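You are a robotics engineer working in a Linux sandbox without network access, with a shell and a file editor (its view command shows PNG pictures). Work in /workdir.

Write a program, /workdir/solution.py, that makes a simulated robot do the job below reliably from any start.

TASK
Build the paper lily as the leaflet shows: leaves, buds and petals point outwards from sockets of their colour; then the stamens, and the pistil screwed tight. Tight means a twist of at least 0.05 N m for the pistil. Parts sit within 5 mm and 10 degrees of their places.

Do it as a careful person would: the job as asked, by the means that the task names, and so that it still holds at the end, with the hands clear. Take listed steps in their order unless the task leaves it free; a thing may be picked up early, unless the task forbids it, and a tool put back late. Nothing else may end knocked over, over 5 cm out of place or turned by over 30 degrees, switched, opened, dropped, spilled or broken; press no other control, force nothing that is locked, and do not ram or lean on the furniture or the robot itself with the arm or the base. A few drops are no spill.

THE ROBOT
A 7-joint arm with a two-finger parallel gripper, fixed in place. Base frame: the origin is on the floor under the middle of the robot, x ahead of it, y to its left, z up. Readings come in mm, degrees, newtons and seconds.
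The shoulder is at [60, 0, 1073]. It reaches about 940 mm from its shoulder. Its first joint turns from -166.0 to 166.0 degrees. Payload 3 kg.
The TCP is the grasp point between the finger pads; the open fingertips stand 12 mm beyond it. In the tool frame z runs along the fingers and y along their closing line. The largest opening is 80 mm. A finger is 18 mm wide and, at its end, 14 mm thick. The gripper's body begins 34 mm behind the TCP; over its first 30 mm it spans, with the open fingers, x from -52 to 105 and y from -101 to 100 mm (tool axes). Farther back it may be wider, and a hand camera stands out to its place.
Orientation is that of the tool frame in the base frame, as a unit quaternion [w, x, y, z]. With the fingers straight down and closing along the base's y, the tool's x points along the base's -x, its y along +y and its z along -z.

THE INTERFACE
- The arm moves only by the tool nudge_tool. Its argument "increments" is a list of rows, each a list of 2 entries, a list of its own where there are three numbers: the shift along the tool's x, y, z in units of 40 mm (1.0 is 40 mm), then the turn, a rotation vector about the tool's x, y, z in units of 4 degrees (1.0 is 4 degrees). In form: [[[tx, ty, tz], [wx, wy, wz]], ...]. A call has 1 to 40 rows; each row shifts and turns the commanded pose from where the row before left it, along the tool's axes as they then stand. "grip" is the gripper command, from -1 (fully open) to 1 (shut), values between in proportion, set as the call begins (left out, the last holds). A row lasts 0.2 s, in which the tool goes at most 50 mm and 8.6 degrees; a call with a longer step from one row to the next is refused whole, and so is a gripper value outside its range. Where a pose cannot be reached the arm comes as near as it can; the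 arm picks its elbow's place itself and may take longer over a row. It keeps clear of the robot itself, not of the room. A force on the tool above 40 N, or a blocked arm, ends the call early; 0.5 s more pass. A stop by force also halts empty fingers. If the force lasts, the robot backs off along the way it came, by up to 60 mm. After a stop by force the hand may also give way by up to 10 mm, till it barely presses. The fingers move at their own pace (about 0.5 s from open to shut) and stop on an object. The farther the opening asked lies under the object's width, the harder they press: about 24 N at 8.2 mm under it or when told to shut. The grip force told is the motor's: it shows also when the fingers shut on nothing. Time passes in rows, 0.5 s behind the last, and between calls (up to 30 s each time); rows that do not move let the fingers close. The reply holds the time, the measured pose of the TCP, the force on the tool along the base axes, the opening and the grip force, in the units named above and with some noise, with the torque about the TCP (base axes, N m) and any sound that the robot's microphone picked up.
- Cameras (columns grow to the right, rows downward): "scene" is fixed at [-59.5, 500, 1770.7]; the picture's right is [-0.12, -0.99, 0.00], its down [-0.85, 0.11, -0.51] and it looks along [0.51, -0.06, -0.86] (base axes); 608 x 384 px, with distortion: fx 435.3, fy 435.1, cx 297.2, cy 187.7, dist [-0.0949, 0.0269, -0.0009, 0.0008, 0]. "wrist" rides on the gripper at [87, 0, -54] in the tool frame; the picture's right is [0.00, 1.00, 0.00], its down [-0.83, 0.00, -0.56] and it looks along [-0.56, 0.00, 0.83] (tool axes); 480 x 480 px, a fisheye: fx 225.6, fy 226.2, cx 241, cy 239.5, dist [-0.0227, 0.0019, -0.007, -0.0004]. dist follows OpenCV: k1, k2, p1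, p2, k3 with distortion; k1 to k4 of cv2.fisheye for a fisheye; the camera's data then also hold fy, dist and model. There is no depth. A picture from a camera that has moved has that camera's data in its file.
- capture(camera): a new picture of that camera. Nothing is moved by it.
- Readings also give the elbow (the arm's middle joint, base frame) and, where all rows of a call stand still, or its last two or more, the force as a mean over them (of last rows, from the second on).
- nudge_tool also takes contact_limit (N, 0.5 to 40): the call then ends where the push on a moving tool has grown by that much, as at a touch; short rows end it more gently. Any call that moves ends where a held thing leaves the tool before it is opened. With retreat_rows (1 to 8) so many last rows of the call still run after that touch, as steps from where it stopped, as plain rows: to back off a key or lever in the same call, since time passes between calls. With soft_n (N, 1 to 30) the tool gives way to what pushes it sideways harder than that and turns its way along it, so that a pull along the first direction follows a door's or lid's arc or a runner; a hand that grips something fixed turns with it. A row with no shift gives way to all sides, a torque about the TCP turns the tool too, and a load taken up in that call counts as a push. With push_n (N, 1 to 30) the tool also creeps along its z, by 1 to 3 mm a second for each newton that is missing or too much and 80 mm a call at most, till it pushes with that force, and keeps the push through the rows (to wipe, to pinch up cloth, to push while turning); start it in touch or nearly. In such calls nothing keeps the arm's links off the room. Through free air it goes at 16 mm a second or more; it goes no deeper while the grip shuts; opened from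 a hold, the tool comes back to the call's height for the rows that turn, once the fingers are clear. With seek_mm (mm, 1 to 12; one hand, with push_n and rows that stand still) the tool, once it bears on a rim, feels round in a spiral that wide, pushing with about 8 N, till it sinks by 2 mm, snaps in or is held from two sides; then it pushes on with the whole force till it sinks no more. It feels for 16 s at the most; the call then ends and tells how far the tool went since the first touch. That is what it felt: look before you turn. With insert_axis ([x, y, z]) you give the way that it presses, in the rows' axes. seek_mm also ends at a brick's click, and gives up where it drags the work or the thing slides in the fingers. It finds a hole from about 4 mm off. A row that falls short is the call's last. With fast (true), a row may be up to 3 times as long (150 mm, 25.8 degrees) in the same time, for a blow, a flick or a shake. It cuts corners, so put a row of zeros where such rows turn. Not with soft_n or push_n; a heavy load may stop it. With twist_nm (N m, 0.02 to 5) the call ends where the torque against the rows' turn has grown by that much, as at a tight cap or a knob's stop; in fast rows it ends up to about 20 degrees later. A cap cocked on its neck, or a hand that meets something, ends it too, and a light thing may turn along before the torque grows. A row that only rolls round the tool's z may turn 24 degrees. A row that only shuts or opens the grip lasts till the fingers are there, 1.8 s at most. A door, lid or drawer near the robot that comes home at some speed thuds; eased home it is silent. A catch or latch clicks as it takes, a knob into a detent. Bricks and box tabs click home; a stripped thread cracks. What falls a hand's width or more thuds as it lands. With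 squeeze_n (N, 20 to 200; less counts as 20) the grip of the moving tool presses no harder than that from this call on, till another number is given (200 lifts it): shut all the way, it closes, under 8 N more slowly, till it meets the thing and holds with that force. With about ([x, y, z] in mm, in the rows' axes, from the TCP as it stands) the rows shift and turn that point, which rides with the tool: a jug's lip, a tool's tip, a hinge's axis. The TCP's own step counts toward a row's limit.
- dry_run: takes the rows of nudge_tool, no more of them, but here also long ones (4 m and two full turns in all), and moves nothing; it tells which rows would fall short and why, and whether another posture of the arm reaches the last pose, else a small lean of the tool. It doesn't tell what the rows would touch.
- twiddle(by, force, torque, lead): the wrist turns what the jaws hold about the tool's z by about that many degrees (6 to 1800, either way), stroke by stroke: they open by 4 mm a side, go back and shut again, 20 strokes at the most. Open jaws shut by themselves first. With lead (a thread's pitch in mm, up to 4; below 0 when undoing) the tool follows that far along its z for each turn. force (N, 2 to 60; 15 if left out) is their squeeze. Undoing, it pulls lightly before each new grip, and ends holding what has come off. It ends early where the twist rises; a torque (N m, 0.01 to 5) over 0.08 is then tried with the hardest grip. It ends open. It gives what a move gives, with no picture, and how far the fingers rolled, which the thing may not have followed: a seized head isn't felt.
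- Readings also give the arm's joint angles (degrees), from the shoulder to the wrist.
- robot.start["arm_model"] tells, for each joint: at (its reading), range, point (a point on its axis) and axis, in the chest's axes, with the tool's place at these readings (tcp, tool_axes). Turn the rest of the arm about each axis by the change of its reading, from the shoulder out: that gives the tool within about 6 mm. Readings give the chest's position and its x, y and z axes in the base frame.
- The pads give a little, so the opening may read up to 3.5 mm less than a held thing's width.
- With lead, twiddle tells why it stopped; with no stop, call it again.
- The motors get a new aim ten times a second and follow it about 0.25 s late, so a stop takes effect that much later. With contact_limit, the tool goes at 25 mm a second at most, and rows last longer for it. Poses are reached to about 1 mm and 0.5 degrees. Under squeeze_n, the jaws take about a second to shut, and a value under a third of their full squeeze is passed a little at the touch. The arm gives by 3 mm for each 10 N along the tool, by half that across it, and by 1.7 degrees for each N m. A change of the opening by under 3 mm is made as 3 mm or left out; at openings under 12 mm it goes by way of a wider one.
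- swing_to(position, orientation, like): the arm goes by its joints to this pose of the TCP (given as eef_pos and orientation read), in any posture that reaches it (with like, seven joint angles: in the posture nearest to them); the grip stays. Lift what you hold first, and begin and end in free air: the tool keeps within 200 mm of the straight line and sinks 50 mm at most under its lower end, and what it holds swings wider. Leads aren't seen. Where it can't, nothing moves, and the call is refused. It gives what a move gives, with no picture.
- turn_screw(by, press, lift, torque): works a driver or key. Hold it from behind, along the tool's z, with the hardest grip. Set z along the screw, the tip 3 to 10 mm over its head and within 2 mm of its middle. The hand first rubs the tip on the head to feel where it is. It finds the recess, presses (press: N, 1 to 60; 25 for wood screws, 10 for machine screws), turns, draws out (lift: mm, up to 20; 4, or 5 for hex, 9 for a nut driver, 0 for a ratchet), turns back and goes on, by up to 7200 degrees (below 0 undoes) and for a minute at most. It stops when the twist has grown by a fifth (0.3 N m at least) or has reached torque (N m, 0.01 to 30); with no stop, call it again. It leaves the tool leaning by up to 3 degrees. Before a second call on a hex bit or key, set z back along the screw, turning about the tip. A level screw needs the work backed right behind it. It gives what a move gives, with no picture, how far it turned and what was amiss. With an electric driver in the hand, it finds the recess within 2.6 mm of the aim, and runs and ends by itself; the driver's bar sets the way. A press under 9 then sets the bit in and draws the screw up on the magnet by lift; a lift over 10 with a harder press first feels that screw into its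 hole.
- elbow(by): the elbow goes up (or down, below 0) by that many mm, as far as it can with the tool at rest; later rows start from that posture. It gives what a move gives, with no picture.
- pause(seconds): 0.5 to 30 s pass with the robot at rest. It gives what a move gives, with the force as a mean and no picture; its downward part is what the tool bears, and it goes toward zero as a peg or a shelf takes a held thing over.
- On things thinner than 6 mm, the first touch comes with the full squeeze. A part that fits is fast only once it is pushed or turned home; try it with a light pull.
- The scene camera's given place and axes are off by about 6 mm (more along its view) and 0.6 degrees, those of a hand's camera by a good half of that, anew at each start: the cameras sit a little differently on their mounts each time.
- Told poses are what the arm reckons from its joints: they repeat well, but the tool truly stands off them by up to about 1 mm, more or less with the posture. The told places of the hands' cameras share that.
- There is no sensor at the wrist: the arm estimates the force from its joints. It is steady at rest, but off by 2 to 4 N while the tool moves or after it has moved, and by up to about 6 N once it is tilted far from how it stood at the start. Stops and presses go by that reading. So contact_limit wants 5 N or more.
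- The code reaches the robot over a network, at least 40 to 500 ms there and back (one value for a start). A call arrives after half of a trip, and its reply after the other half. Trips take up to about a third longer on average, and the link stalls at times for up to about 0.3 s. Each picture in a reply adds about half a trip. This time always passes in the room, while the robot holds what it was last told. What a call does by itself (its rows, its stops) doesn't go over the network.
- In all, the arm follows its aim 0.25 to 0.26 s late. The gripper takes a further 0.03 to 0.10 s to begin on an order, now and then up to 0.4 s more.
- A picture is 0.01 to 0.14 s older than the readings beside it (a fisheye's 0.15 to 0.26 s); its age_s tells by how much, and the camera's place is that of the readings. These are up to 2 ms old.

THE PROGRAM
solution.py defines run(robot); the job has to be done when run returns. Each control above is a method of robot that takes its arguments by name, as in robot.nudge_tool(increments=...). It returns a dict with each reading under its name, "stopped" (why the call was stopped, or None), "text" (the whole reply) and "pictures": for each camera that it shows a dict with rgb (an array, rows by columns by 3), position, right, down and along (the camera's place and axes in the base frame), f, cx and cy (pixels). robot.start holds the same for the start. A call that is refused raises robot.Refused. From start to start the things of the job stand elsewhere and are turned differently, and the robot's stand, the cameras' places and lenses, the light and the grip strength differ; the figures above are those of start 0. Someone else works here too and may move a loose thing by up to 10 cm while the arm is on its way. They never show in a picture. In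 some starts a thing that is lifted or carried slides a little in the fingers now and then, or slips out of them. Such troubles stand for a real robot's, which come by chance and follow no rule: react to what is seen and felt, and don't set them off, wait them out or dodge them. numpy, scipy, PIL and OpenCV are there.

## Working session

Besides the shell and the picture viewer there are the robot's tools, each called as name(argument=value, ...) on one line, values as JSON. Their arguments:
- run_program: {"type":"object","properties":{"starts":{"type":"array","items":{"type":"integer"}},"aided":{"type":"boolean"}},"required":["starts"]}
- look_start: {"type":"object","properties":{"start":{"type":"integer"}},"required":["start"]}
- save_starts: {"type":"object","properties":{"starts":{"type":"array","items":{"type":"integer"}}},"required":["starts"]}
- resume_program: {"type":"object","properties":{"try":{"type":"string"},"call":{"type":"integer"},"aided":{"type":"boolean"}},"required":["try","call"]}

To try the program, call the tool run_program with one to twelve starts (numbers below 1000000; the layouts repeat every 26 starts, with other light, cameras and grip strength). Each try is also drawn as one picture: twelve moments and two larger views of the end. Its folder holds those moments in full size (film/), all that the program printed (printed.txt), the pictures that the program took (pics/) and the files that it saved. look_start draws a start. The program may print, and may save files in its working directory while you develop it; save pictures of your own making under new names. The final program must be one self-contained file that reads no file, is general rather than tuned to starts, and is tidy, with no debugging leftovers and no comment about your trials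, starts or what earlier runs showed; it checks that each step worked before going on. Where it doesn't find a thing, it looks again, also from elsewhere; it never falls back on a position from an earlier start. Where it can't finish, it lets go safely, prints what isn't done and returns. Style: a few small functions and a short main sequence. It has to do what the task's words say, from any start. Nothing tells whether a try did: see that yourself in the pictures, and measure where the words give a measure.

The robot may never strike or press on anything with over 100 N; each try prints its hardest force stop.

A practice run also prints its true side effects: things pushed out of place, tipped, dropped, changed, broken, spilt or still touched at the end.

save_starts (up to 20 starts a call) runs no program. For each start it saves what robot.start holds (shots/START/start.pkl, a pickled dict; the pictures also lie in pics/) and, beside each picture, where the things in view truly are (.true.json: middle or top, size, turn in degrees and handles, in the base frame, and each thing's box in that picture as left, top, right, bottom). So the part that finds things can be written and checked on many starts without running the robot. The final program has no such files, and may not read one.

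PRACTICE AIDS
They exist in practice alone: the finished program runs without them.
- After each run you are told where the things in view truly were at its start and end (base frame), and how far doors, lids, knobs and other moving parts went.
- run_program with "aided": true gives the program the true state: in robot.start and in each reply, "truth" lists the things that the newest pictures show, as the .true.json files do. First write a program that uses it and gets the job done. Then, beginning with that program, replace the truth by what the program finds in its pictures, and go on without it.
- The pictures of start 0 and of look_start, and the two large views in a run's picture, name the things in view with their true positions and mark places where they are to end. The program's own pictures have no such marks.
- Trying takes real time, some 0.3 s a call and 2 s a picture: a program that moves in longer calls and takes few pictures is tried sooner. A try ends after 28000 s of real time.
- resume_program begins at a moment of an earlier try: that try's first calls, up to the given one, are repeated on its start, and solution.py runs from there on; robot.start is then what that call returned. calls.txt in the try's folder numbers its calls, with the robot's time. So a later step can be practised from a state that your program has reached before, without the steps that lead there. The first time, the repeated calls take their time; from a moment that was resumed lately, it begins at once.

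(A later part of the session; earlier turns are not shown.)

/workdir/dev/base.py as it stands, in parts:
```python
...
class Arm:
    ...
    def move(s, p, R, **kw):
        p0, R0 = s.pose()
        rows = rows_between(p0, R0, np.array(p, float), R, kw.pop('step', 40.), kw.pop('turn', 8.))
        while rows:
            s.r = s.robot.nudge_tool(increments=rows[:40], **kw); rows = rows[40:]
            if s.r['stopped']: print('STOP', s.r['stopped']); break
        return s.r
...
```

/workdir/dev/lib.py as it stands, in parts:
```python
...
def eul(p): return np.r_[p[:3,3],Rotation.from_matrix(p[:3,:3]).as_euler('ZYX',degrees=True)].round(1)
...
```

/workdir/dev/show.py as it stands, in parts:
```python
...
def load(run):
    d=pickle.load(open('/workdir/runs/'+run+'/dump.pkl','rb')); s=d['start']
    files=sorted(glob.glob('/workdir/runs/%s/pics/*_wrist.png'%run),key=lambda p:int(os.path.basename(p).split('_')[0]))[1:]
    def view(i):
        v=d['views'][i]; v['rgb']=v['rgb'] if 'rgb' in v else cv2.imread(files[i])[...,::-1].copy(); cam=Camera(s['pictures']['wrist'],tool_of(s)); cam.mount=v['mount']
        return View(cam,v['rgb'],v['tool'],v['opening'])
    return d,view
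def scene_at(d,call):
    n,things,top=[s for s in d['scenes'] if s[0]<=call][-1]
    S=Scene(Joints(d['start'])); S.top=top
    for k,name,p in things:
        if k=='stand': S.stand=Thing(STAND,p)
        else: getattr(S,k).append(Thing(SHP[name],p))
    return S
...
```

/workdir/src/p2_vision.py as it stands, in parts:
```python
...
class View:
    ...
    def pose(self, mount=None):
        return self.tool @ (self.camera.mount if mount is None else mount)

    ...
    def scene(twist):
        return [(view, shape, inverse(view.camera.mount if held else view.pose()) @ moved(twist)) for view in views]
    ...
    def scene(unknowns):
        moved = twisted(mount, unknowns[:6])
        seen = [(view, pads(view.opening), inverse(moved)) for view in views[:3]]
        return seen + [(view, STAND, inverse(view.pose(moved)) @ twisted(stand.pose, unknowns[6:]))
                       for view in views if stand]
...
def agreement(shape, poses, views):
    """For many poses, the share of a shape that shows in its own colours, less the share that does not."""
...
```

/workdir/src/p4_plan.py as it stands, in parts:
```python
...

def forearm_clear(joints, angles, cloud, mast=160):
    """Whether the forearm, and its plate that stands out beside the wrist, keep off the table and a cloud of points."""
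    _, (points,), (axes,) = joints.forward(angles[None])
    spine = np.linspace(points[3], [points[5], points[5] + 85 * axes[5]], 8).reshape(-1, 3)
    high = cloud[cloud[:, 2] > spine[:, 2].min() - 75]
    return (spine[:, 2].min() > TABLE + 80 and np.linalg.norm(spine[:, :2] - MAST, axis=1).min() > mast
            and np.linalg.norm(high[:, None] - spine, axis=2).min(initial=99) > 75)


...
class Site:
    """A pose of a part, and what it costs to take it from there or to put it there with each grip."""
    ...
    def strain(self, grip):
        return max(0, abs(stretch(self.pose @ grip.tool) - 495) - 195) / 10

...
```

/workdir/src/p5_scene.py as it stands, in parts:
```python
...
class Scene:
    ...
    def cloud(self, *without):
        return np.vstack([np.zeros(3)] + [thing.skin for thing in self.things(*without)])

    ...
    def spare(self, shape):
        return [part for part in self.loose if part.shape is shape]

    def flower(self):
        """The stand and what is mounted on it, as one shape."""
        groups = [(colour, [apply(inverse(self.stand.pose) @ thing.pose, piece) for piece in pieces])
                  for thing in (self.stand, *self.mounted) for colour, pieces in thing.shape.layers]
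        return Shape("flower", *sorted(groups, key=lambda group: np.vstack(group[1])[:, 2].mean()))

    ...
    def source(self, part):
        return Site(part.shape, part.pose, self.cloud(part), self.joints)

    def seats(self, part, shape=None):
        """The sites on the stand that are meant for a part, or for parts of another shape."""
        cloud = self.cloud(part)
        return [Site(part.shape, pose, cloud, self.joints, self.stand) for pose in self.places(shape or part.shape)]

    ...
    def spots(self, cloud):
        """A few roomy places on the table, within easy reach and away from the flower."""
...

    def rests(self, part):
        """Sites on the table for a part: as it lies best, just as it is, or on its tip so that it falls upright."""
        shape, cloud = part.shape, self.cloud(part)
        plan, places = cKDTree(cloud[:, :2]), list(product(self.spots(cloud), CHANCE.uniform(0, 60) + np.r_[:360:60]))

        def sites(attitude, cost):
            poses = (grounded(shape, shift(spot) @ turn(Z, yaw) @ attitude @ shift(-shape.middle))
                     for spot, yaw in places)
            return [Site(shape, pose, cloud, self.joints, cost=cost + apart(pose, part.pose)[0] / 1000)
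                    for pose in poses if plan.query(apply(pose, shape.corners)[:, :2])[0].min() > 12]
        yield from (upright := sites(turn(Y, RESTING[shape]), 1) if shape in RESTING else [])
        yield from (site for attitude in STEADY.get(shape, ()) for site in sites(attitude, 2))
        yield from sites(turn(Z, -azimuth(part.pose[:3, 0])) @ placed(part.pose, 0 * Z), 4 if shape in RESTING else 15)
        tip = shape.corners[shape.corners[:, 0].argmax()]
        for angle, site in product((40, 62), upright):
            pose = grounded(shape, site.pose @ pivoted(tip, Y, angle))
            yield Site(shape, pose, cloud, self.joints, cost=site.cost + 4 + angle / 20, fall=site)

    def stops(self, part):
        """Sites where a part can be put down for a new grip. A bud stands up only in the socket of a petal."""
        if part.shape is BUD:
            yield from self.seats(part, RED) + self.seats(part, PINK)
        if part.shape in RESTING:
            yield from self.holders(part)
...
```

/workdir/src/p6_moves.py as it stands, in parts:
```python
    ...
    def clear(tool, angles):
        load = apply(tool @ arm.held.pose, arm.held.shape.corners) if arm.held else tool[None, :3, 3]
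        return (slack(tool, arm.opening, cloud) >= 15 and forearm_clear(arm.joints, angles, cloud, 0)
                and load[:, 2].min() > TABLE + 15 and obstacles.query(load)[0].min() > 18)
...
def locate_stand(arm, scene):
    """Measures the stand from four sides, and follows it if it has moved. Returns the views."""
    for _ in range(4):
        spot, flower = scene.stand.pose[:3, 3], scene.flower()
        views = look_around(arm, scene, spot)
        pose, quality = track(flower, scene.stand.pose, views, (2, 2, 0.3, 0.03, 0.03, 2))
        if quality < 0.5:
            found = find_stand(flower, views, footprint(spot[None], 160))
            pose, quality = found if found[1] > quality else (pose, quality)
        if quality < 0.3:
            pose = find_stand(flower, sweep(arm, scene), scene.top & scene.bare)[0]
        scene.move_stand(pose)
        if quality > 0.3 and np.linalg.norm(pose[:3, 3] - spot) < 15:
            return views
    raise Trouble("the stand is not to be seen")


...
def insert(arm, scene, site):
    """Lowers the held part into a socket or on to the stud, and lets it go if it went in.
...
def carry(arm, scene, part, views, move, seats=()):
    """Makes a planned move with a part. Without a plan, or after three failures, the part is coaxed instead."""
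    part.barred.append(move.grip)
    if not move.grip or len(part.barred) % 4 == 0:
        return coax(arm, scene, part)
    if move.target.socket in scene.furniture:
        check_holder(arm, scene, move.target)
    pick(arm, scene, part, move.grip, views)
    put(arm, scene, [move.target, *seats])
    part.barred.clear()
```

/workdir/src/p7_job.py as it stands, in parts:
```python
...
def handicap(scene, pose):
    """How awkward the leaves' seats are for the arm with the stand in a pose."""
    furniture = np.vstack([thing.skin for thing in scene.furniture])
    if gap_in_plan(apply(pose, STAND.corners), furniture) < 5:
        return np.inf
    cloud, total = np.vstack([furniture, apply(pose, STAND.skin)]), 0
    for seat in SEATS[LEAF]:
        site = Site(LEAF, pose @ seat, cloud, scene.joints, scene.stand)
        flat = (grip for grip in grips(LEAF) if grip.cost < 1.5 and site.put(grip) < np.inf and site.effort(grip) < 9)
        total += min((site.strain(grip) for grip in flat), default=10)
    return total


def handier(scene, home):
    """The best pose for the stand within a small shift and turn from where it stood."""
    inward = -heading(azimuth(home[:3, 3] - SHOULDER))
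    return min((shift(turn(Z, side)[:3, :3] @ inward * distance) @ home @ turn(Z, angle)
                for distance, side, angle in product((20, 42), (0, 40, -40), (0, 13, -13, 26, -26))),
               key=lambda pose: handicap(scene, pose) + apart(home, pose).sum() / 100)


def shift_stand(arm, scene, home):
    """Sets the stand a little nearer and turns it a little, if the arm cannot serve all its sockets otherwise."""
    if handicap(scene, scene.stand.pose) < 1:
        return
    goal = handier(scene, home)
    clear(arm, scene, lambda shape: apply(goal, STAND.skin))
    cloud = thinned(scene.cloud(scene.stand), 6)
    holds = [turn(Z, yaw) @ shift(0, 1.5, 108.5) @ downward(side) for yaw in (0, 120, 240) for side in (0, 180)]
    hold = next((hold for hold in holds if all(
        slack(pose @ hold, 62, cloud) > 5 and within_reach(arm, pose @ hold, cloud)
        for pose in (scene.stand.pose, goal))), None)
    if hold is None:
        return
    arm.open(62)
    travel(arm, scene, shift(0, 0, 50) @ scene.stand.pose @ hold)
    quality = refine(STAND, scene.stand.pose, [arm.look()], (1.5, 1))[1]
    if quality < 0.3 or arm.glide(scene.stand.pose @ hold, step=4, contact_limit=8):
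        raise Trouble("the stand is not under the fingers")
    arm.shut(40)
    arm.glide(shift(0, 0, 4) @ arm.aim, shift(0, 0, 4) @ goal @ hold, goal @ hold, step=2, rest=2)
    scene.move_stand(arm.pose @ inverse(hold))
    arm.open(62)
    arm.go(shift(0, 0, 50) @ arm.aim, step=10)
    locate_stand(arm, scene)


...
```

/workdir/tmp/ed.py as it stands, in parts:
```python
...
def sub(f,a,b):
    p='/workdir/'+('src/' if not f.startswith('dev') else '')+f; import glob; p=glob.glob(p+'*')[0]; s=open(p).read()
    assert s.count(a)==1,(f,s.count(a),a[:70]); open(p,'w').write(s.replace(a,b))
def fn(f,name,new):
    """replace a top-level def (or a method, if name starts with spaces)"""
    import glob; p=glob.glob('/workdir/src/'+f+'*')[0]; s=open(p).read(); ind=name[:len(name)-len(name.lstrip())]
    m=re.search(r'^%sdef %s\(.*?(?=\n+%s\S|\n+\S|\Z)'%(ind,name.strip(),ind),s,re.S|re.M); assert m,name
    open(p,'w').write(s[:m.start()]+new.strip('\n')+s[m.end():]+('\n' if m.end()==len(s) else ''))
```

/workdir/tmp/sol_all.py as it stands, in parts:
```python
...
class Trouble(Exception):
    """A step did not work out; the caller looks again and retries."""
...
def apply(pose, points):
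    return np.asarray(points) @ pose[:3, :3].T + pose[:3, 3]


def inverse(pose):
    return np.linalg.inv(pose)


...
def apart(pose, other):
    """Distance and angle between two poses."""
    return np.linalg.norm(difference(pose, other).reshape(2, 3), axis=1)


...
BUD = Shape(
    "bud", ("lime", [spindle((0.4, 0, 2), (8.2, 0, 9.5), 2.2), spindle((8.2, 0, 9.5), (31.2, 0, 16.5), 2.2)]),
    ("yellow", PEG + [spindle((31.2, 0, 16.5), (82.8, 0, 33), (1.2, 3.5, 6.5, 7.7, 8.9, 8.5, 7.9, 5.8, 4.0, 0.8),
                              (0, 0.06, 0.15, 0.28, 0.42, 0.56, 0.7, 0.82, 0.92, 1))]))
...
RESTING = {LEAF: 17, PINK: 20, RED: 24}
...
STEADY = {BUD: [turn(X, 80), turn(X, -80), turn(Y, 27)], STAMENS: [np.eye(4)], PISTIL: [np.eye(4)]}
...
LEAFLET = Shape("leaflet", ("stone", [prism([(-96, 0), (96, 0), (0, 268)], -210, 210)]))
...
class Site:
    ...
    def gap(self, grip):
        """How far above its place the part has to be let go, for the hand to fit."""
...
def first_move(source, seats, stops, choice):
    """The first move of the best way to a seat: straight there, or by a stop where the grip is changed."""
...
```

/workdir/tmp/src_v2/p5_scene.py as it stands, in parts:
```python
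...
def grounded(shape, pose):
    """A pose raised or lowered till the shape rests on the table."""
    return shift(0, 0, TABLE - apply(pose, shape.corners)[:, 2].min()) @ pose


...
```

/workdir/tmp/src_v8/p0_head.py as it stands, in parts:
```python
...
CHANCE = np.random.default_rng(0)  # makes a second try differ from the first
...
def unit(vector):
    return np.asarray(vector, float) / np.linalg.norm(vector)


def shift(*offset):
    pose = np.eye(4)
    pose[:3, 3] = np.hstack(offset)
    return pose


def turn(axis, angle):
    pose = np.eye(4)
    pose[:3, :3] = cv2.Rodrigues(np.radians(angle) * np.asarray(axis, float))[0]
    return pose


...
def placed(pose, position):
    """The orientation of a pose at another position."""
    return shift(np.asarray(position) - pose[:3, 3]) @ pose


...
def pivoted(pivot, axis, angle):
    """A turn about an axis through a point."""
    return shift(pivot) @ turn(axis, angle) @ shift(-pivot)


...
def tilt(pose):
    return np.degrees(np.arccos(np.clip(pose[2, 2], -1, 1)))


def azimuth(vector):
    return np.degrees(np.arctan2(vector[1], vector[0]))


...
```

```bash
cd /workdir && cat > tmp/e.py <<'EOF'
from ed import *
sub('p6_moves.py','''        if quality < 0.3:
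            raise Trouble("the stand is not where it was")
''','''        if quality < 0.3 and agreement(scene.flower(), pose[None], [view])[0] < -0.1:  # not just hidden by the part
            raise Trouble("the stand is not where it was")
''')
sub('p4_plan.py','''def forearm_clear(''','''def lies_over(upper, lower):
    """Whether some points meet others in plan, and are the higher ones where they do."""
    gaps, nearest = cKDTree(lower[:, :2]).query(upper[:, :2])
    return (upper - lower[nearest])[gaps < 2, 2].sum() > 0


def depth_in(shape, points):
    """How deep some points reach into a convex shape."""
    planes = ConvexHull(shape.corners).equations
    return max(0, -(points @ planes[:, :3].T + planes[:, 3]).max(1).min())


def forearm_clear(''')
sub('p4_plan.py','''    gaps, nearest = cKDTree(lower[:, :2]).query(upper[:, :2])
    return (upper - lower[nearest])''','''    gaps, below = cKDTree(lower[:, :2]).query(upper[:, :2])
    return (upper - lower[below])''')
sub('p5_scene.py','''        return Site(part.shape, part.pose, self.cloud(part), self.joints)
''','''        site = Site(part.shape, part.pose, self.cloud(part), self.joints)
        site.covered |= any(lies_over(other.skin, site.skin) for other in self.loose if other is not part)
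        return site
''')
sub('p7_job.py','''    """How awkward the leaves' seats are for the arm with the stand in a pose."""''','''    """How awkward the leaves' seats are with the stand in a pose: hard to reach, or too near the leaflet."""''')
sub('p7_job.py','''        total += min((site.strain(grip) for grip in flat), default=10)
''','''        total += min((site.strain(grip) for grip in flat), default=10)
        total += depth_in(LEAFLET, apply(inverse(scene.furniture[0].pose), site.skin))
''')
sub('p7_job.py','''if the arm cannot serve all its sockets otherwise."""''','''if not all leaves would go on well otherwise."""''')
EOF
(cd tmp && python3 e.py)
cat > tmp/t.py <<'EOF'
import sys; sys.path.insert(0,'dev')
from show import *
for f in sorted(glob.glob('runs/04[678]_*/dump.pkl')):
    run=f.split('/')[1]; d,view=load(run)
    if run=='047_start15': continue
    S=scene_at(d,[s[0] for s in d['scenes'] if any(k=='stand' for k,_,_ in s[1]) and sum(k=='loose' for k,_,_ in s[1])>5][0])
    cov=[(p.shape.name,o.shape.name) for p in S.loose for o in S.loose if o is not p and lies_over(o.skin,p.skin)]
    h=handicap(S,S.stand.pose); out=''
    if h>=1:
        g=handier(S,S.stand.pose); out=(np.round(apart(g,S.stand.pose)),round(handicap(S,g),1))
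    print(run,cov,round(h,1),out)
EOF
./py tmp/t.py
```

```text
046_start131 [] 0.0 
046_start132 [] 0.0 
046_start133 [] 0.0 
046_start134 [] 0.0 
046_start135 [] 0.0 
046_start136 [] 0.0 
047_start13 [] 0.0 
047_start134 [] 0.0 
047_start14 [] 0.0 
047_start142 [] 0.0 
047_start16 [] 0.0 
048_start15 [] 0.0 
048_start17 [] 0.0 
048_start18 [] 18.2 (array([20.,  0.]), 0.0)
048_start19 [] 0.0 
048_start20 [('bud', 'red petal')] 0.0 
048_start21 [] 0.0 
```

```bash
cd /workdir && cp -r src tmp/src_v9 && ./mk && awk 'length>120{print FILENAME": "FNR}' src/*.py
```

```text
2090 solution.py
```

run_program(starts=[18,20,22,23,24,25])

```text
start 18: the program ran to its end; ended at 2179 s after 1388 calls; force stops 0; side effects: none; picture: runs/049_start18/film.png
truly, at the start (base frame, mm): flower stand middle [546.0, 421.0, 809.0], turned -151.0 degrees; paper leaf middle [98.0, 629.0, 749.0], turned 11.0 degrees; paper leaf middle [199.0, 545.0, 767.0], turned 47.0 degrees; paper leaf middle [456.0, 567.0, 745.0], turned -13.0 degrees; paper bud middle [447.0, 292.0, 747.0], turned -111.0 degrees; paper bud middle [774.0, -38.0, 747.0], turned 75.0 degrees; pink petal middle [304.0, 729.0, 745.0], turned 49.0 degrees; pink petal middle [261.0, 455.0, 749.0], turned 154.0 degrees; pink petal middle [198.0, 373.0, 745.0], turned -31.0 degrees; red petal middle [665.0, 302.0, 751.0], turned -82.0 degrees; red petal middle [490.0, 198.0, 746.0], turned 33.0 degrees; red petal middle [835.0, 300.0, 746.0], turned -129.0 degrees; stamen ring middle [570.0, 14.0, 766.0], turned 115.0 degrees; pistil middle [594.0, 120.0, 783.0], turned -135.0 degrees; peg board middle [217.0, 565.0, 750.0], turned -43.0 degrees
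truly, at the end (base frame, mm): flower stand middle [530.0, 408.0, 809.0], turned -151.0 degrees; paper leaf middle [579.0, 320.0, 780.0], turned -61.0 degrees; paper leaf middle [430.0, 410.0, 780.0], turned 179.0 degrees; paper leaf middle [582.0, 494.0, 780.0], turned 59.0 degrees; paper bud middle [619.0, 406.0, 786.0], turned -1.0 degrees; paper bud middle [484.0, 332.0, 786.0], turned -121.0 degrees; pink petal middle [562.0, 349.0, 852.0], turned -61.0 degrees; pink petal middle [463.0, 409.0, 852.0], turned 179.0 degrees; pink petal middle [565.0, 465.0, 852.0], turned 59.0 degrees; red petal middle [593.0, 407.0, 865.0], turned -1.0 degrees; red petal middle [498.0, 354.0, 865.0], turned -121.0 degrees; red petal middle [500.0, 463.0, 865.0], turned 119.0 degrees; stamen ring middle [530.0, 408.0, 879.0], turned 86.0 degrees; pistil middle [530.0, 408.0, 902.0], turned -86.0 degrees; leaflet middle [698.0, 567.0, 873.0], turned -43.0 degrees; peg board middle [217.0, 565.0, 750.0], turned -43.0 degrees
mounted 13 calls 1388 cpu 205 MB 314 troubles 5

start 20: the program ran to its end; ended at 3941 s after 2851 calls; force stops 0; side effects: none; picture: runs/049_start20/film.png
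truly, at the start (base frame, mm): flower stand middle [618.0, 360.0, 809.0], turned -126.0 degrees; paper leaf middle [242.0, 564.0, 745.0], turned -125.0 degrees; paper leaf middle [348.0, 548.0, 749.0], turned 37.0 degrees; paper leaf middle [395.0, 321.0, 745.0], turned -20.0 degrees; paper bud middle [726.0, -42.0, 751.0], turned -158.0 degrees; paper bud middle [649.0, 196.0, 747.0], turned 36.0 degrees; pink petal middle [481.0, 675.0, 767.0], turned 50.0 degrees; pink petal middle [539.0, 627.0, 767.0], turned 50.0 degrees; pink petal middle [525.0, 244.0, 745.0], turned 120.0 degrees; red petal middle [805.0, 176.0, 751.0], turned -68.0 degrees; red petal middle [593.0, 137.0, 751.0], turned 66.0 degrees; red petal middle [921.0, -107.0, 746.0], turned -161.0 degrees; stamen ring middle [822.0, 299.0, 766.0], turned 21.0 degrees; pistil middle [735.0, 50.0, 783.0], turned -135.0 degrees; peg board middle [468.0, 541.0, 750.0], turned -40.0 degrees
truly, at the end (base frame, mm): flower stand middle [617.0, 360.0, 809.0], turned -126.0 degrees; paper leaf middle [526.0, 318.0, 780.0], turned -156.0 degrees; paper leaf middle [699.0, 301.0, 780.0], turned -36.0 degrees; paper leaf middle [628.0, 460.0, 780.0], turned 84.0 degrees; paper bud middle [608.0, 272.0, 786.0], turned -96.0 degrees; paper bud middle [698.0, 396.0, 786.0], turned 24.0 degrees; pink petal middle [624.0, 427.0, 852.0], turned 84.0 degrees; pink petal middle [556.0, 332.0, 852.0], turned -156.0 degrees; pink petal middle [672.0, 321.0, 852.0], turned -36.0 degrees; red petal middle [611.0, 297.0, 865.0], turned -96.0 degrees; red petal middle [674.0, 386.0, 865.0], turned 24.0 degrees; red petal middle [567.0, 396.0, 865.0], turned 144.0 degrees; stamen ring middle [617.0, 360.0, 879.0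], turned 78.0 degrees; pistil middle [617.0, 360.0, 902.0], turned 117.0 degrees; leaflet middle [878.0, 523.0, 873.0], turned -48.0 degrees; peg board middle [469.0, 539.0, 750.0], turned -40.0 degrees
mounted 13 calls 2851 cpu 296 MB 368 troubles 7

start 22: the program ran to its end; ended at 2032 s after 1217 calls; force stops 0; side effects: none; picture: runs/049_start22/film.png
truly, at the start (base frame, mm): flower stand middle [575.0, 392.0, 809.0], turned -41.0 degrees; paper leaf middle [287.0, 401.0, 745.0], turned -132.0 degrees; paper leaf middle [278.0, 743.0, 745.0], turned -121.0 degrees; paper leaf middle [509.0, 548.0, 745.0], turned 141.0 degrees; paper bud middle [665.0, -31.0, 750.0], turned -70.0 degrees; paper bud middle [792.0, -34.0, 747.0], turned 106.0 degrees; pink petal middle [415.0, 749.0, 745.0], turned 14.0 degrees; pink petal middle [93.0, 775.0, 745.0], turned -137.0 degrees; pink petal middle [343.0, 323.0, 745.0], turned -116.0 degrees; red petal middle [897.0, 194.0, 746.0], turned -57.0 degrees; red petal middle [715.0, 176.0, 773.0], turned 39.0 degrees; red petal middle [443.0, 261.0, 746.0], turned 139.0 degrees; stamen ring middle [488.0, 170.0, 766.0], turned -6.0 degrees; pistil middle [585.0, 92.0, 783.0], turned -141.0 degrees; peg board middle [203.0, 554.0, 750.0], turned -45.0 degrees
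truly, at the end (base frame, mm): flower stand middle [574.0, 390.0, 809.0], turned -41.0 degrees; paper leaf middle [640.0, 466.0, 780.0], turned 49.0 degrees; paper leaf middle [606.0, 295.0, 780.0], turned -71.0 degrees; paper leaf middle [475.0, 410.0, 780.0], turned 169.0 degrees; paper bud middle [545.0, 474.0, 786.0], turned 109.0 degrees; paper bud middle [661.0, 373.0, 786.0], turned -11.0 degrees; pink petal middle [508.0, 403.0, 852.0], turned 169.0 degrees; pink petal middle [596.0, 327.0, 852.0], turned -71.0 degrees; pink petal middle [618.0, 441.0, 852.0], turned 49.0 degrees; red petal middle [533.0, 343.0, 865.0], turned -131.0 degrees; red petal middle [635.0, 378.0, 865.0], turned -11.0 degrees; red petal middle [554.0, 449.0, 865.0], turned 109.0 degrees; stamen ring middle [574.0, 390.0, 879.0], turned -163.0 degrees; pistil middle [574.0, 390.0, 902.0], turned -35.0 degrees; leaflet middle [697.0, 613.0, 873.0], turned -51.0 degrees; peg board middle [203.0, 554.0, 750.0], turned -45.0 degrees
mounted 13 calls 1217 cpu 167 MB 319 troubles 1

start 23: the program ran to its end; ended at 4473 s after 3380 calls; force stops 0; side effects: none; picture: runs/049_start23/film.png
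truly, at the start (base frame, mm): flower stand middle [549.0, 419.0, 809.0], turned 102.0 degrees; paper leaf middle [413.0, 598.0, 745.0], turned 158.0 degrees; paper leaf middle [209.0, 487.0, 752.0], turned 43.0 degrees; paper leaf middle [378.0, 352.0, 745.0], turned -46.0 degrees; paper bud middle [822.0, 173.0, 750.0], turned -3.0 degrees; paper bud middle [832.0, -34.0, 747.0], turned 68.0 degrees; pink petal middle [273.0, 662.0, 767.0], turned 45.0 degrees; pink petal middle [211.0, 752.0, 745.0], turned 84.0 degrees; pink petal middle [305.0, 294.0, 745.0], turned 113.0 degrees; red petal middle [751.0, 269.0, 751.0], turned -112.0 degrees; red petal middle [470.0, 203.0, 746.0], turned -87.0 degrees; red petal middle [797.0, 109.0, 750.0], turned 126.0 degrees; stamen ring middle [607.0, 78.0, 775.0], turned 158.0 degrees; pistil middle [643.0, 118.0, 783.0], turned -136.0 degrees; peg board middle [247.0, 530.0, 750.0], turned -45.0 degrees
truly, at the end (base frame, mm): flower stand middle [549.0, 419.0, 809.0], turned 102.0 degrees; paper leaf middle [616.0, 344.0, 780.0], turned -48.0 degrees; paper leaf middle [451.0, 399.0, 780.0], turned -168.0 degrees; paper leaf middle [581.0, 515.0, 780.0], turned 72.0 degrees; paper bud middle [403.0, 659.0, 754.0], turned 175.0 degrees; paper bud middle [832.0, -34.0, 747.0], turned 68.0 degrees; pink petal middle [273.0, 662.0, 767.0], turned 45.0 degrees; pink petal middle [211.0, 752.0, 745.0], turned 84.0 degrees; pink petal middle [305.0, 294.0, 745.0], turned 113.0 degrees; red petal middle [751.0, 269.0, 751.0], turned -112.0 degrees; red petal middle [470.0, 203.0, 746.0], turned -87.0 degrees; red petal middle [797.0, 109.0, 750.0], turned 126.0 degrees; stamen ring middle [607.0, 78.0, 775.0], turned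 158.0 degrees; pistil middle [643.0, 118.0, 783.0], turned -136.0 degrees; peg board middle [247.0, 530.0, 750.0], turned -45.0 degrees; leaflet middle [782.0, 540.0, 873.0], turned -39.0 degrees
Stopped: the bud does not get to its seat. Not done: 2 x bud, 3 x pink petal, 3 x red petal, 1 x stamen ring, 1 x pistil.
mounted 3 calls 3380 cpu 313 MB 320 troubles 2

start 24: the program ran to its end; ended at 2836 s after 1653 calls; force stops 0; side effects: none; picture: runs/049_start24/film.png
truly, at the start (base frame, mm): flower stand middle [486.0, 434.0, 809.0], turned 92.0 degrees; paper leaf middle [226.0, 429.0, 751.0], turned 114.0 degrees; paper leaf middle [403.0, 305.0, 745.0], turned -28.0 degrees; paper leaf middle [216.0, 669.0, 754.0], turned -130.0 degrees; paper bud middle [715.0, -36.0, 747.0], turned 69.0 degrees; paper bud middle [845.0, 39.0, 747.0], turned 131.0 degrees; pink petal middle [420.0, 602.0, 745.0], turned 40.0 degrees; pink petal middle [280.0, 614.0, 749.0], turned -148.0 degrees; pink petal middle [121.0, 782.0, 745.0], turned -126.0 degrees; red petal middle [662.0, 367.0, 746.0], turned 86.0 degrees; red petal middle [577.0, 7.0, 746.0], turned -90.0 degrees; red petal middle [869.0, 188.0, 746.0], turned -102.0 degrees; stamen ring middle [501.0, 234.0, 766.0], turned 33.0 degrees; pistil middle [594.0, 120.0, 783.0], turned -135.0 degrees; peg board middle [636.0, 141.0, 750.0], turned -45.0 degrees
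truly, at the end (base frame, mm): flower stand middle [486.0, 431.0, 809.0], turned 92.0 degrees; paper leaf middle [532.0, 521.0, 780.0], turned 62.0 degrees; paper leaf middle [540.0, 346.0, 780.0], turned -58.0 degrees; paper leaf middle [385.0, 427.0, 780.0], turned -178.0 degrees; paper bud middle [438.0, 506.0, 786.0], turned 122.0 degrees; paper bud middle [445.0, 353.0, 786.0], turned -118.0 degrees; pink petal middle [517.0, 491.0, 852.0], turned 62.0 degrees; pink petal middle [419.0, 429.0, 852.0], turned -178.0 degrees; pink petal middle [522.0, 374.0, 852.0], turned -58.0 degrees; red petal middle [457.0, 376.0, 865.0], turned -118.0 degrees; red petal middle [453.0, 484.0, 865.0], turned 122.0 degrees; red petal middle [549.0, 434.0, 865.0], turned 2.0 degrees; stamen ring middle [486.0, 432.0, 879.0], turned -29.0 degrees; pistil middle [486.0, 431.0, 902.0], turned 29.0 degrees; leaflet middle [746.0, 568.0, 873.0], turned -54.0 degrees; peg board middle [213.0, 536.0, 750.0], turned -36.0 degrees
mounted 13 calls 1653 cpu 192 MB 319 troubles 8

start 25: the program ran to its end; ended at 2331 s after 1442 calls; force stops 0; side effects: none; picture: runs/049_start25/film.png
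truly, at the start (base frame, mm): flower stand middle [670.0, 405.0, 809.0], turned -36.0 degrees; paper leaf middle [476.0, 435.0, 745.0], turned 7.0 degrees; paper leaf middle [501.0, 574.0, 745.0], turned -46.0 degrees; paper leaf middle [495.0, 253.0, 745.0], turned -51.0 degrees; paper bud middle [765.0, 310.0, 747.0], turned 69.0 degrees; paper bud middle [813.0, 266.0, 747.0], turned -11.0 degrees; pink petal middle [399.0, 777.0, 745.0], turned 67.0 degrees; pink petal middle [352.0, 627.0, 767.0], turned 47.0 degrees; pink petal middle [328.0, 428.0, 749.0], turned 153.0 degrees; red petal middle [771.0, 159.0, 751.0], turned -97.0 degrees; red petal middle [623.0, 207.0, 746.0], turned -171.0 degrees; red petal middle [851.0, -34.0, 751.0], turned 154.0 degrees; stamen ring middle [384.0, 312.0, 766.0], turned 32.0 degrees; pistil middle [700.0, 46.0, 783.0], turned -139.0 degrees; peg board middle [743.0, 65.0, 750.0], turned -49.0 degrees
truly, at the end (base frame, mm): flower stand middle [635.0, 382.0, 809.0], turned -36.0 degrees; paper leaf middle [677.0, 291.0, 780.0], turned -66.0 degrees; paper leaf middle [694.0, 464.0, 780.0], turned 54.0 degrees; paper leaf middle [535.0, 392.0, 780.0], turned 174.0 degrees; paper bud middle [599.0, 463.0, 786.0], turned 114.0 degrees; paper bud middle [723.0, 374.0, 786.0], turned -6.0 degrees; pink petal middle [663.0, 321.0, 852.0], turned -66.0 degrees; pink petal middle [568.0, 389.0, 852.0], turned 174.0 degrees; pink petal middle [674.0, 437.0, 852.0], turned 54.0 degrees; red petal middle [609.0, 439.0, 865.0], turned 114.0 degrees; red petal middle [697.0, 376.0, 865.0], turned -6.0 degrees; red petal middle [599.0, 331.0, 865.0], turned -126.0 degrees; stamen ring middle [635.0, 382.0, 879.0], turned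 -35.0 degrees; pistil middle [635.0, 382.0, 902.0], turned 60.0 degrees; leaflet middle [723.0, 672.0, 873.0], turned -48.0 degrees; peg board middle [276.0, 548.0, 750.0], turned -43.0 degrees
mounted 13 calls 1442 cpu 268 MB 314 troubles 4
```

```bash
cd /workdir; ./tr 049; W=150 ./sm 049_start23 250 700 | grep -v "cl9 op" | head -70
```

```text
049_start18 moves 24: c223 leaf slipped;c264 leaf gone;c300 leaf slipped;c338 leaf gone;c1086 pistil slipped;
049_start20 moves 75: c270 bud slipped;c310 bud gone;c1702 bud slipped;c1867 bud gone;c2308 red gone;c2395 red gone;
049_start22 moves 21: c720 board_stayed -> False [0.73 0.56];c723 pink sticks in its holder;
049_start23 moves 117: c280 bud gone;c3379 bud does not get to its seat;
049_start24 moves 34: c265 leaf slipped;c308 leaf slipped;c570 bud slipped;c611 bud gone;c644 bud slipped;c1092 red gone;c1280 red slipped;c1408 red gone;
049_start25 moves 30: c683 red sits badly in fingers;c849 red gone;c1083 red sits badly in fingers;c1222 stand gone;
c254 bud m3 cpu94 320MB
c280 TROUBLE the bud is not where it was
c296 bud m3 cpu97 320MB
c303 @bud 842 124 753 -4.2 -19 -170 r834 low 0.7
c303 carry 68 r170l-30o table15(436 636 752 145 -19 -170) gap 0
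c317 held-plan -0.9 0.3 -0.2 0.9 0.2 0.1
c317 lay table15(436 636 752 145 -19 -170)
c325 let_go off 0.1 0.5 0.3 0.1 -0.1 0
c327 bud m3 cpu99 320MB
c333 @bud 437 636 748 145 -24 -170 r740 low 0.5
c333 carry 62 r170l0i table15(407 616 748 97 -24 -170) gap 0
c346 held-plan -0.6 0.2 0.9 3.9 -0.7 -0.3
c346 lay table15(407 616 748 97 -24 -170)
c352 let_go off 0 -0.2 0.1 0.2 -0.2 0
c354 bud m3 cpu101 320MB
c360 @bud 408 615 747 97 -26 -170 r739 low 0.7
c360 carry 62 r170l0i table15(423 622 746 119 -26 -170) gap 0
c373 held-plan -0.3 0.4 0.3 -3.1 0.3 0.6
c373 lay table15(423 622 746 119 -26 -170)
c379 let_go off 0.4 -0.1 1.0 -0.2 0.2 -0.1
c381 bud m3 cpu103 320MB
c387 @bud 423 622 747 120 -25 -170 r740 low 0.1
c387 carry 62 r170l0i table15(421 621 747 116 -25 -170) gap 0
c401 held-plan 0.1 0.6 1.2 -0.9 -0.7 0.7
c401 lay table15(421 621 747 116 -25 -170)
c408 let_go off 0.5 0.1 0.4 -0.1 -0.5 -0.4
c410 bud m3 cpu105 320MB
c416 @bud 422 621 747 118 -25 -170 r740 low 0.3
c416 carry 62 r170l0i table15(401 615 747 87 -25 -170) gap 0
c430 held-plan -0.6 0.4 0.5 -0.6 -0.2 0.4
c430 lay table15(401 615 747 87 -25 -170)
c437 let_go off -0.4 -0.6 0.1 -0.2 0.3 0.2
c439 bud m3 cpu107 320MB
c445 @bud 400 614 747 87 -26 -170 r739 low 0.1
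c445 carry 62 r170l0i table15(414 617 746 105 -26 -170) gap 0
c458 held-plan -0.8 0.6 0.3 -3.7 -0.3 1.0
c458 lay table15(414 617 746 105 -26 -170)
c463 let_go off 0 0.1 -0.3 0 -0.2 0.2
c465 bud m3 cpu109 320MB
c471 @bud 414 617 746 105 -26 -169 r739 low 0
c471 carry 62 r170l0i table15(402 615 746 89 -26 -169) gap 0
c484 held-plan -0.3 0.3 0.5 -4.8 -0.6 0.8
c484 lay table15(402 615 746 89 -26 -169)
c489 let_go off 2.2 0 -3.5 0 -0.2 -0.3
c491 bud m3 cpu111 320MB
c497 @bud 403 615 747 91 -26 -170 r740 low 0.3
c497 carry 62 r170l0i table15(403 615 746 91 -26 -170) gap 0
c509 held-plan -0.9 0.4 -0.3 -3.0 -0.2 0.7
c509 lay table15(403 615 746 91 -26 -170)
c514 let_go off 0.8 -0.2 -1.4 0 0.1 -0.2
c516 bud m3 cpu112 320MB
c522 @bud 404 615 746 92 -26 -170 r740 low 0
c522 carry 62 r170l0i table15(415 618 746 107 -26 -170) gap 0
c536 held-plan -0.3 0.1 1.0 -1.6 -0.9 0.4
c536 lay table15(415 618 746 107 -26 -170)
c541 let_go off 0 -0.4 0.3 -0.1 -0.1 0.3
c543 bud m3 cpu114 320MB
c549 @bud 414 617 747 107 -26 -170 r739 low 0.5
c549 carry 62 r170l0i table15(362 637 746 24 -26 -170) gap 0
c563 held-plan 0.4 0.6 -0.2 -5.1 -0.5 1.1
c563 lay table15(362 637 746 24 -26 -170)
c570 let_go off 0.5 0.5 -1.2 0.2 0.1 0.3
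c572 bud m3 cpu116 320MB
c578 @bud 362 637 746 24 -26 -168 r739 low -0.6
c578 carry 62 r170l0i table15(413 617 746 104 -26 -168) gap 0
c592 held-plan -1.0 0.3 0 0.9 0.3 0.2
c592 lay table15(413 617 746 104 -26 -168)
c598 let_go off -0.8 0.2 0.3 0 -0.3 0
c600 bud m3 cpu118 320MB
c606 @bud 414 616 746 105 -26 -170 r739 low -0.1
```

```bash
cd /workdir && W=150 ./lg 049_start23 320 347; S=330 P=16 C=4 ./py dev/show.py 049_start23 $(W=150 ./lg 049_start23 303 303 find_again | awk '{print $2}' | head -1) $(W=150 ./lg 049_start23 333 346 'find_again|fit_held' | awk '{print $2}') $(W=150 ./lg 049_start23 606 606 find_again | awk '{print $2}' | head -1)
```

```text
c321 f88 fit_held bud v 71 q 0.93 (0.93 0.94) d 0.0 0.3 -0.1 0.9 -0.2 0.3
c325 let_go off 0.1 0.5 0.3 0.1 -0.1 -0.0
c327 advance === bud m3 cpu99 320MB
c333 f89 find_again bud v 72 73 q 0.84 (0.84 0.85) d 0.5 -0.0 -4.3 3.1 3.6 0.2
c333 inspect -> bud 437.0 636.3 748.6 145.9 -24.2 -170.6 r740 low 0.5
c333 carry 62.7 r170l0i table15(407.9 616.3 748.1 97.2 -24.2 -170.6) gap 0.0
c338 f90 pick bud v 74 q 0.88 d 0.3 -0.3 -0.1 1.6 -0.5 -0.3
c338 f91 pick bud v 72 73 74 q 0.85 d 0.1 -0.1 -0.7 1.1 0.3 -0.1
c342 sq20 op 16.3 g18 F -0.7 -3.3 0.0 
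c346 f92 fit_held bud v 75 q 0.87 (0.87 0.90) d -0.6 -0.3 0.6 3.6 -0.9 -0.3
c346 take_hold -> held-plan -0.6 0.2 0.9 3.9 -0.7 -0.3
c346 lay table15(407.9 616.3 748.1 97.2 -24.2 -170.6)
```

View /workdir/tmp/a.png

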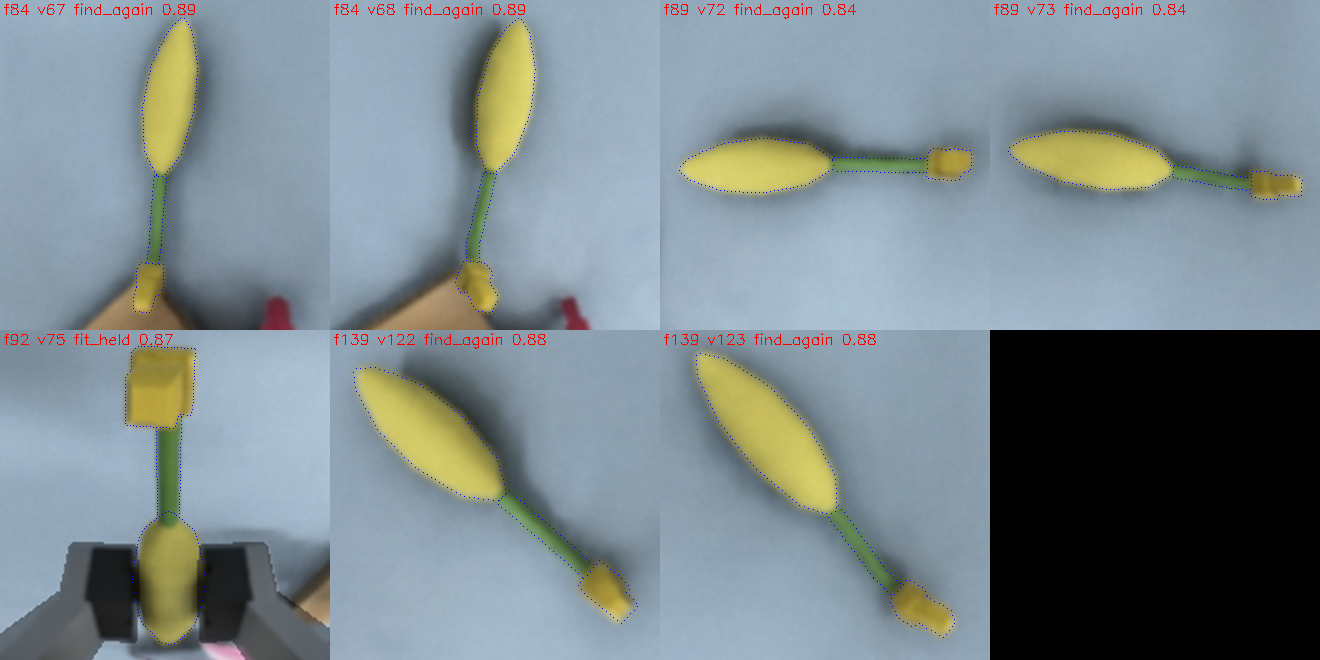

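```bash
cd /workdir && W=110 ./sm 049_start20 230 2500 | grep -E "carry|@|TROUBLE|stroke" | awk 'NR<22 || NR>88' | head -90; cat runs/04[4-9]*/log.txt | grep -o "carry [0-9.]*" | awk '{b=int($2/10)*10; n[b]++} END{for(k in n) print k, n[k]}' | sort -n | xargs
```

```text
c242 @leaf 574 339 776 -155 2.9 0.8 r569 low 22
c255 @bud 617 225 749 -43 -20 -151 r627 low 0.6
c255 carry 63 r160l0i table15(260 529 749 -174 -20 -151) gap 1.1
c270 TROUBLE the bud slipped out of the fingers
c310 TROUBLE the bud is not where it was
c332 @bud 407 413 747 152 -24 171 r534 low -0.5
c332 carry 63 r-170l0i table15(256 540 748 -145 -24 171) gap 0
c360 @bud 257 540 746 -144 -24 170 r542 low -1.0
c360 carry 63 r-170l0i table15(261 528 747 -162 -24 170) gap 0
c388 @bud 262 528 747 -162 -24 170 r542 low -1.1
c388 carry 63 r-170l0i table15(254 543 748 -139 -24 170) gap 0
c413 @bud 254 543 747 -139 -24 170 r542 low 0
c413 carry 62 r-170l0i table15(236 557 747 -108 -24 170) gap 0
c441 @bud 236 558 748 -108 -24 170 r543 low 0.6
c441 carry 62 r-170l0i table15(245 551 747 -123 -24 170) gap 0
c469 @bud 246 552 747 -123 -24 170 r543 low -0.2
c469 carry 63 r-170l0i table15(260 531 747 -158 -24 170) gap 0
c498 @bud 260 531 747 -157 -24 170 r542 low -0.8
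c498 carry 63 r-170l0i table15(239 555 747 -113 -24 170) gap 0
c527 @bud 239 555 746 -113 -24 170 r542 low -0.5
c527 carry 63 r-170l0i table15(255 541 747 -142 -24 170) gap 0
c1442 carry 62 r-170l0i table15(233 558 747 -104 -24 170) gap 0
c1467 @bud 233 559 747 -104 -25 170 r543 low 0
c1467 carry 63 r-170l0i table15(257 538 747 -147 -25 170) gap 0
c1494 @bud 258 539 746 -147 -24 170 r543 low -0.5
c1494 carry 63 r-170l0i table15(259 534 747 -153 -24 170) gap 0
c1521 @bud 260 534 747 -153 -24 170 r542 low -0.8
c1521 carry 63 r-170l0i table15(246 551 748 -124 -24 170) gap 0
c1548 @bud 246 552 747 -124 -24 170 r543 low 0
c1548 carry 62 r-170l0i table15(242 554 747 -117 -24 170) gap 0
c1575 @bud 242 554 746 -117 -25 170 r542 low -0.3
c1575 carry 63 r-170l0i table15(252 545 747 -136 -25 170) gap 0
c1604 @bud 253 546 746 -135 -24 170 r543 low -0.9
c1604 carry 63 r-170l0i table15(255 541 747 -143 -24 170) gap 0
c1630 @bud 256 541 747 -142 -24 170 r542 low -0.7
c1630 carry 63 r-170l0i table15(242 553 747 -118 -24 170) gap 0
c1658 @bud 243 554 747 -118 -25 170 r542 low -0.2
c1658 carry 63 r-170l0i table15(253 544 747 -136 -25 170) gap 0
c1684 @bud 253 545 746 -136 -24 170 r543 low -0.7
c1684 carry 63 r-170l0i table15(243 553 747 -119 -24 170) gap 0
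c1702 TROUBLE the bud slipped out of the fingers
c1725 @bud 766 -37 754 -158 5.4 88 r664 low 1.3
c1725 carry 22 r-90l45i stand(603 369 855 144 0 0) gap 0
c1763 @bud 603 370 855 144 2.8 -0.2 r644 low 101
c1763 carry 6.0 r0l36i stand(614 311 776 -95 0 0) gap 1.4
c1841 @bud 613 310 776 -95 2.8 1.1 r612 low 22
c1867 TROUBLE the bud is not where it was
c1936 @bud 356 802 745 -67 -2.4 83 r815 low 0.4
c1936 carry 20 r-80l45i stand(603 369 855 144 0 0) gap 0
c1954 TROUBLE it found no way there; nothing moved
c1977 @bud 603 370 855 144 3.4 -0.3 r644 low 101
c1977 carry 6.1 r0l36i stand(662 379 776 24 0 0) gap 1.4
c2030 @bud 662 379 776 24 2.6 0.1 r750 low 22
c2037 @pink 510 591 764 50 4.4 -0.1 r785 low 10
c2037 carry 4.5 r0l6i stand(598 350 849 -155 0 0) gap 6.3
c2084 @pink 598 350 849 -155 4.1 0.6 r599 low 95
c2091 @pink 538 199 752 106 16 -40 r514 low -0.5
c2091 carry 16 r26l0i holde(417 478 762 140 0 0) gap 1.4
c2129 @pink 416 479 764 140 3.2 0.2 r601 low 10
c2129 carry 3.5 r0l18i stand(634 347 849 -35 0 0) gap 5.6
c2170 @pink 635 346 849 -35 3.9 -0.1 r689 low 95
c2177 @pink 453 637 764 50 4.0 -0.7 r791 low 10
c2177 carry 4.7 r0l0i stand(619 380 849 84 0 0) gap 6.8
c2207 @pink 187 614 752 -128 16 -40 r584 low 0
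c2207 carry 16 r26l0i holde(360 525 762 140 0 0) gap 1.4
c2245 @pink 360 525 764 140 2.9 -0.1 r613 low 10
c2245 carry 3.6 r0l18i stand(619 380 849 84 0 0) gap 5.6
c2282 @pink 619 380 849 83 4.2 -1.0 r704 low 94
c2308 TROUBLE the red is not where it was
c2330 @red 533 266 748 -13 -28 178 r577 low -0.5
c2330 carry none
c2330 stroke -> op0 x40 about x0 -120 none
c2330 stroke -> op16 x40 about x0 -120 r10l-17o at 45 -10 -28 st431 exp 533 266 748 -133 -28 1
c2336 @pistil 735 49 747 10 -0.4 0.5 r677 low 7.9
c2349 stroke -> op14 x40 about x0 -120 r10l-17o at 46 -11 -28 st432 exp 533 266 748 -133 -28 1
c2395 TROUBLE the red is not where it was
c2416 @red 499 205 748 1.2 -28 178 r527 low -0.7
c2416 carry 29 r180l-20o table8(85 641 829 169 86 0) gap 3.2
c2446 @red 149 645 752 -169 20 43 r653 low -0.8
c2446 carry 14 r-26l0i holde(360 524 762 50 0 0) gap 0.4
c2480 @red 361 525 764 50 2.4 0 r646 low 10
c2480 carry 0.6 r-0l0o stand(634 366 855 24 0 0) gap 0.9
0 580 10 236 20 64 30 2 40 7 50 17 60 171
```

```bash
cd /workdir && W=110 ./sm 049_start20 0 256 | grep -E "carry|@|TROUBLE|stroke"; sed -n 22,60p src/p0_head.py; cat > tmp/e.py <<'EOF'
from ed import *
fn('p5_scene.py','    rests','''
    def rests(self, part):
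        """Sites on the table for a part: as it lies best, just as it is, or so that it topples and then lies well."""
        shape, cloud = part.shape, self.cloud(part)
        plan, places = cKDTree(cloud[:, :2]), list(product(self.spots(cloud), CHANCE.uniform(0, 60) + np.r_[:360:60]))

        def sites(attitude, cost):
            poses = (grounded(shape, shift(spot) @ turn(Z, yaw) @ attitude @ shift(-shape.middle))
                     for spot, yaw in places)
            return [Site(shape, pose, cloud, self.joints, cost=cost + apart(pose, part.pose)[0] / 1000)
                    for pose in poses if plan.query(apply(pose, shape.corners)[:, :2])[0].min() > 12]

        def toppling(ends, axis):
            tip = shape.corners[shape.corners[:, 0].argmax()]
            return [Site(shape, grounded(shape, end.pose @ pivoted(tip, axis, angle)), cloud, self.joints,
                         cost=end.cost + 4 + angle / 20, fall=end) for angle, end in product((40, 62), ends)]
        yield from (upright := sites(turn(Y, RESTING[shape]), 1) if shape in RESTING else [])
        yield from (site for attitude in STEADY.get(shape, ()) for site in sites(attitude, 2))
        yield from sites(turn(Z, -azimuth(part.pose[:3, 0])) @ placed(part.pose, 0 * Z), 4 if shape in RESTING else 15)
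        yield from toppling(upright, Y)
        for side in (1, -1) if shape is BUD and tilt(part.pose) > 110 else ():  # from its back it has to roll
            yield from toppling(sites(turn(X, 80 * side), 2), side * unit(shape.middle))
''')
sub('p6_moves.py','''    part.barred.clear()''','''    if move.cost < 50:  # a costlier move leads nowhere in particular, and is not to be made over and over
        part.barred.clear()''')
EOF
(cd tmp && python3 e.py)
cat > tmp/t.py <<'EOF'
import sys; sys.path.insert(0,'dev')
from show import *
print(BUD.middle)
for run,c in (('049_start23',303),('049_start23',360),('049_start20',255),('049_start20',360)):
    d,view=load(run); S=scene_at(d,c)
    part=max(S.spare(BUD),key=lambda p:tilt(p.pose)); t=time.time()
    m=first_move(S.source(part),S.seats(part),S.stops(part),part.grips)
    print(run,c,eul(part.pose),'->',round(m.cost,1),eul(m.target.pose),m.target.fall and eul(m.target.fall.pose),round(m.target.gap(m.grip),1),round(time.time()-t,1))
    for r in (150,135,120,105):
        part.pose=grounded(BUD,shift(300,560,750)@turn(Z,100)@turn(X,r)@turn(Y,22))
        m=first_move(S.source(part),S.seats(part),S.stops(part),part.grips)
        if c==360: print('   ',r,'->',round(m.cost,1),eul(m.target.pose),m.target.fall and eul(m.target.fall.pose),round(m.target.gap(m.grip),1))
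EOF
./py tmp/t.py
```

```text
c64 @pink 547 204 754 119 20 0.5 r525 low 0
c70 @leaf 346 338 754 -20 16 0 r461 low 0
c70 carry 1.6 r0l18i stand(622 406 775 84 0 0) gap 2.5
c122 @leaf 623 407 776 84 2.2 0.5 r727 low 22
c130 @leaf 307 516 754 37 12 -0.3 r615 low 0
c130 carry 1.6 r0l18i stand(657 331 775 -35 0 0) gap 2.8
c181 @leaf 657 331 776 -35 2.8 0.4 r704 low 22
c188 @leaf 271 605 754 -124 17 0.1 r595 low -1.3
c188 carry 2.7 r0l18i stand(573 339 775 -155 0 0) gap 2.8
c242 @leaf 574 339 776 -155 2.9 0.8 r569 low 22
c255 @bud 617 225 749 -43 -20 -151 r627 low 0.6
c255 carry 63 r160l0i table15(260 529 749 -174 -20 -151) gap 1.1
    """A step did not work out; the caller looks again and retries."""


# ---------------------------------------------------------------- poses

def unit(vector):
    return np.asarray(vector, float) / np.linalg.norm(vector)


def shift(*offset):
    pose = np.eye(4)
    pose[:3, 3] = np.hstack(offset)
    return pose


def turn(axis, angle):
    pose = np.eye(4)
    pose[:3, :3] = cv2.Rodrigues(np.radians(angle) * np.asarray(axis, float))[0]
    return pose


def apply(pose, points):
    return np.asarray(points) @ pose[:3, :3].T + pose[:3, 3]


def inverse(pose):
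    return np.linalg.inv(pose)


def placed(pose, position):
    """The orientation of a pose at another position."""
    return shift(np.asarray(position) - pose[:3, 3]) @ pose


def twisted(pose, twist):
    """A pose shifted by twist[:3] and turned about its own origin by twist[3:]."""
    return placed(turn(twist[3:], 1) @ pose, pose[:3, 3] + twist[:3])


[38.92  0.17 17.05]
049_start23 303 [ 842.5  124.   753.4   -4.2  -19.5 -170. ] -> 66.2 [  72.4  709.   746.4  -73.4  -22.4 -139.3] [ 73.8 710.1 745.3 -81.8   0.  -80. ] 12.3 2.2
049_start23 360 [ 408.   615.6  747.5   97.8  -26.7 -170.2] -> 58.4 [ 393.1  616.4  746.4   63.1  -22.4 -139.3] [391.3 616.5 745.3  54.8  -0.  -80. ] 8.3 2.6Traceback (most recent call last):
  File "/workdir/tmp/t.py", line 12, in <module>
    if c==360: print('   ',r,'->',round(m.cost,1),eul(m.target.pose),m.target.fall and eul(m.target.fall.pose),round(m.target.gap(m.grip),1))
                                                      ^^^^^^^^^^^^^
AttributeError: 'NoneType' object has no attribute 'pose'
```

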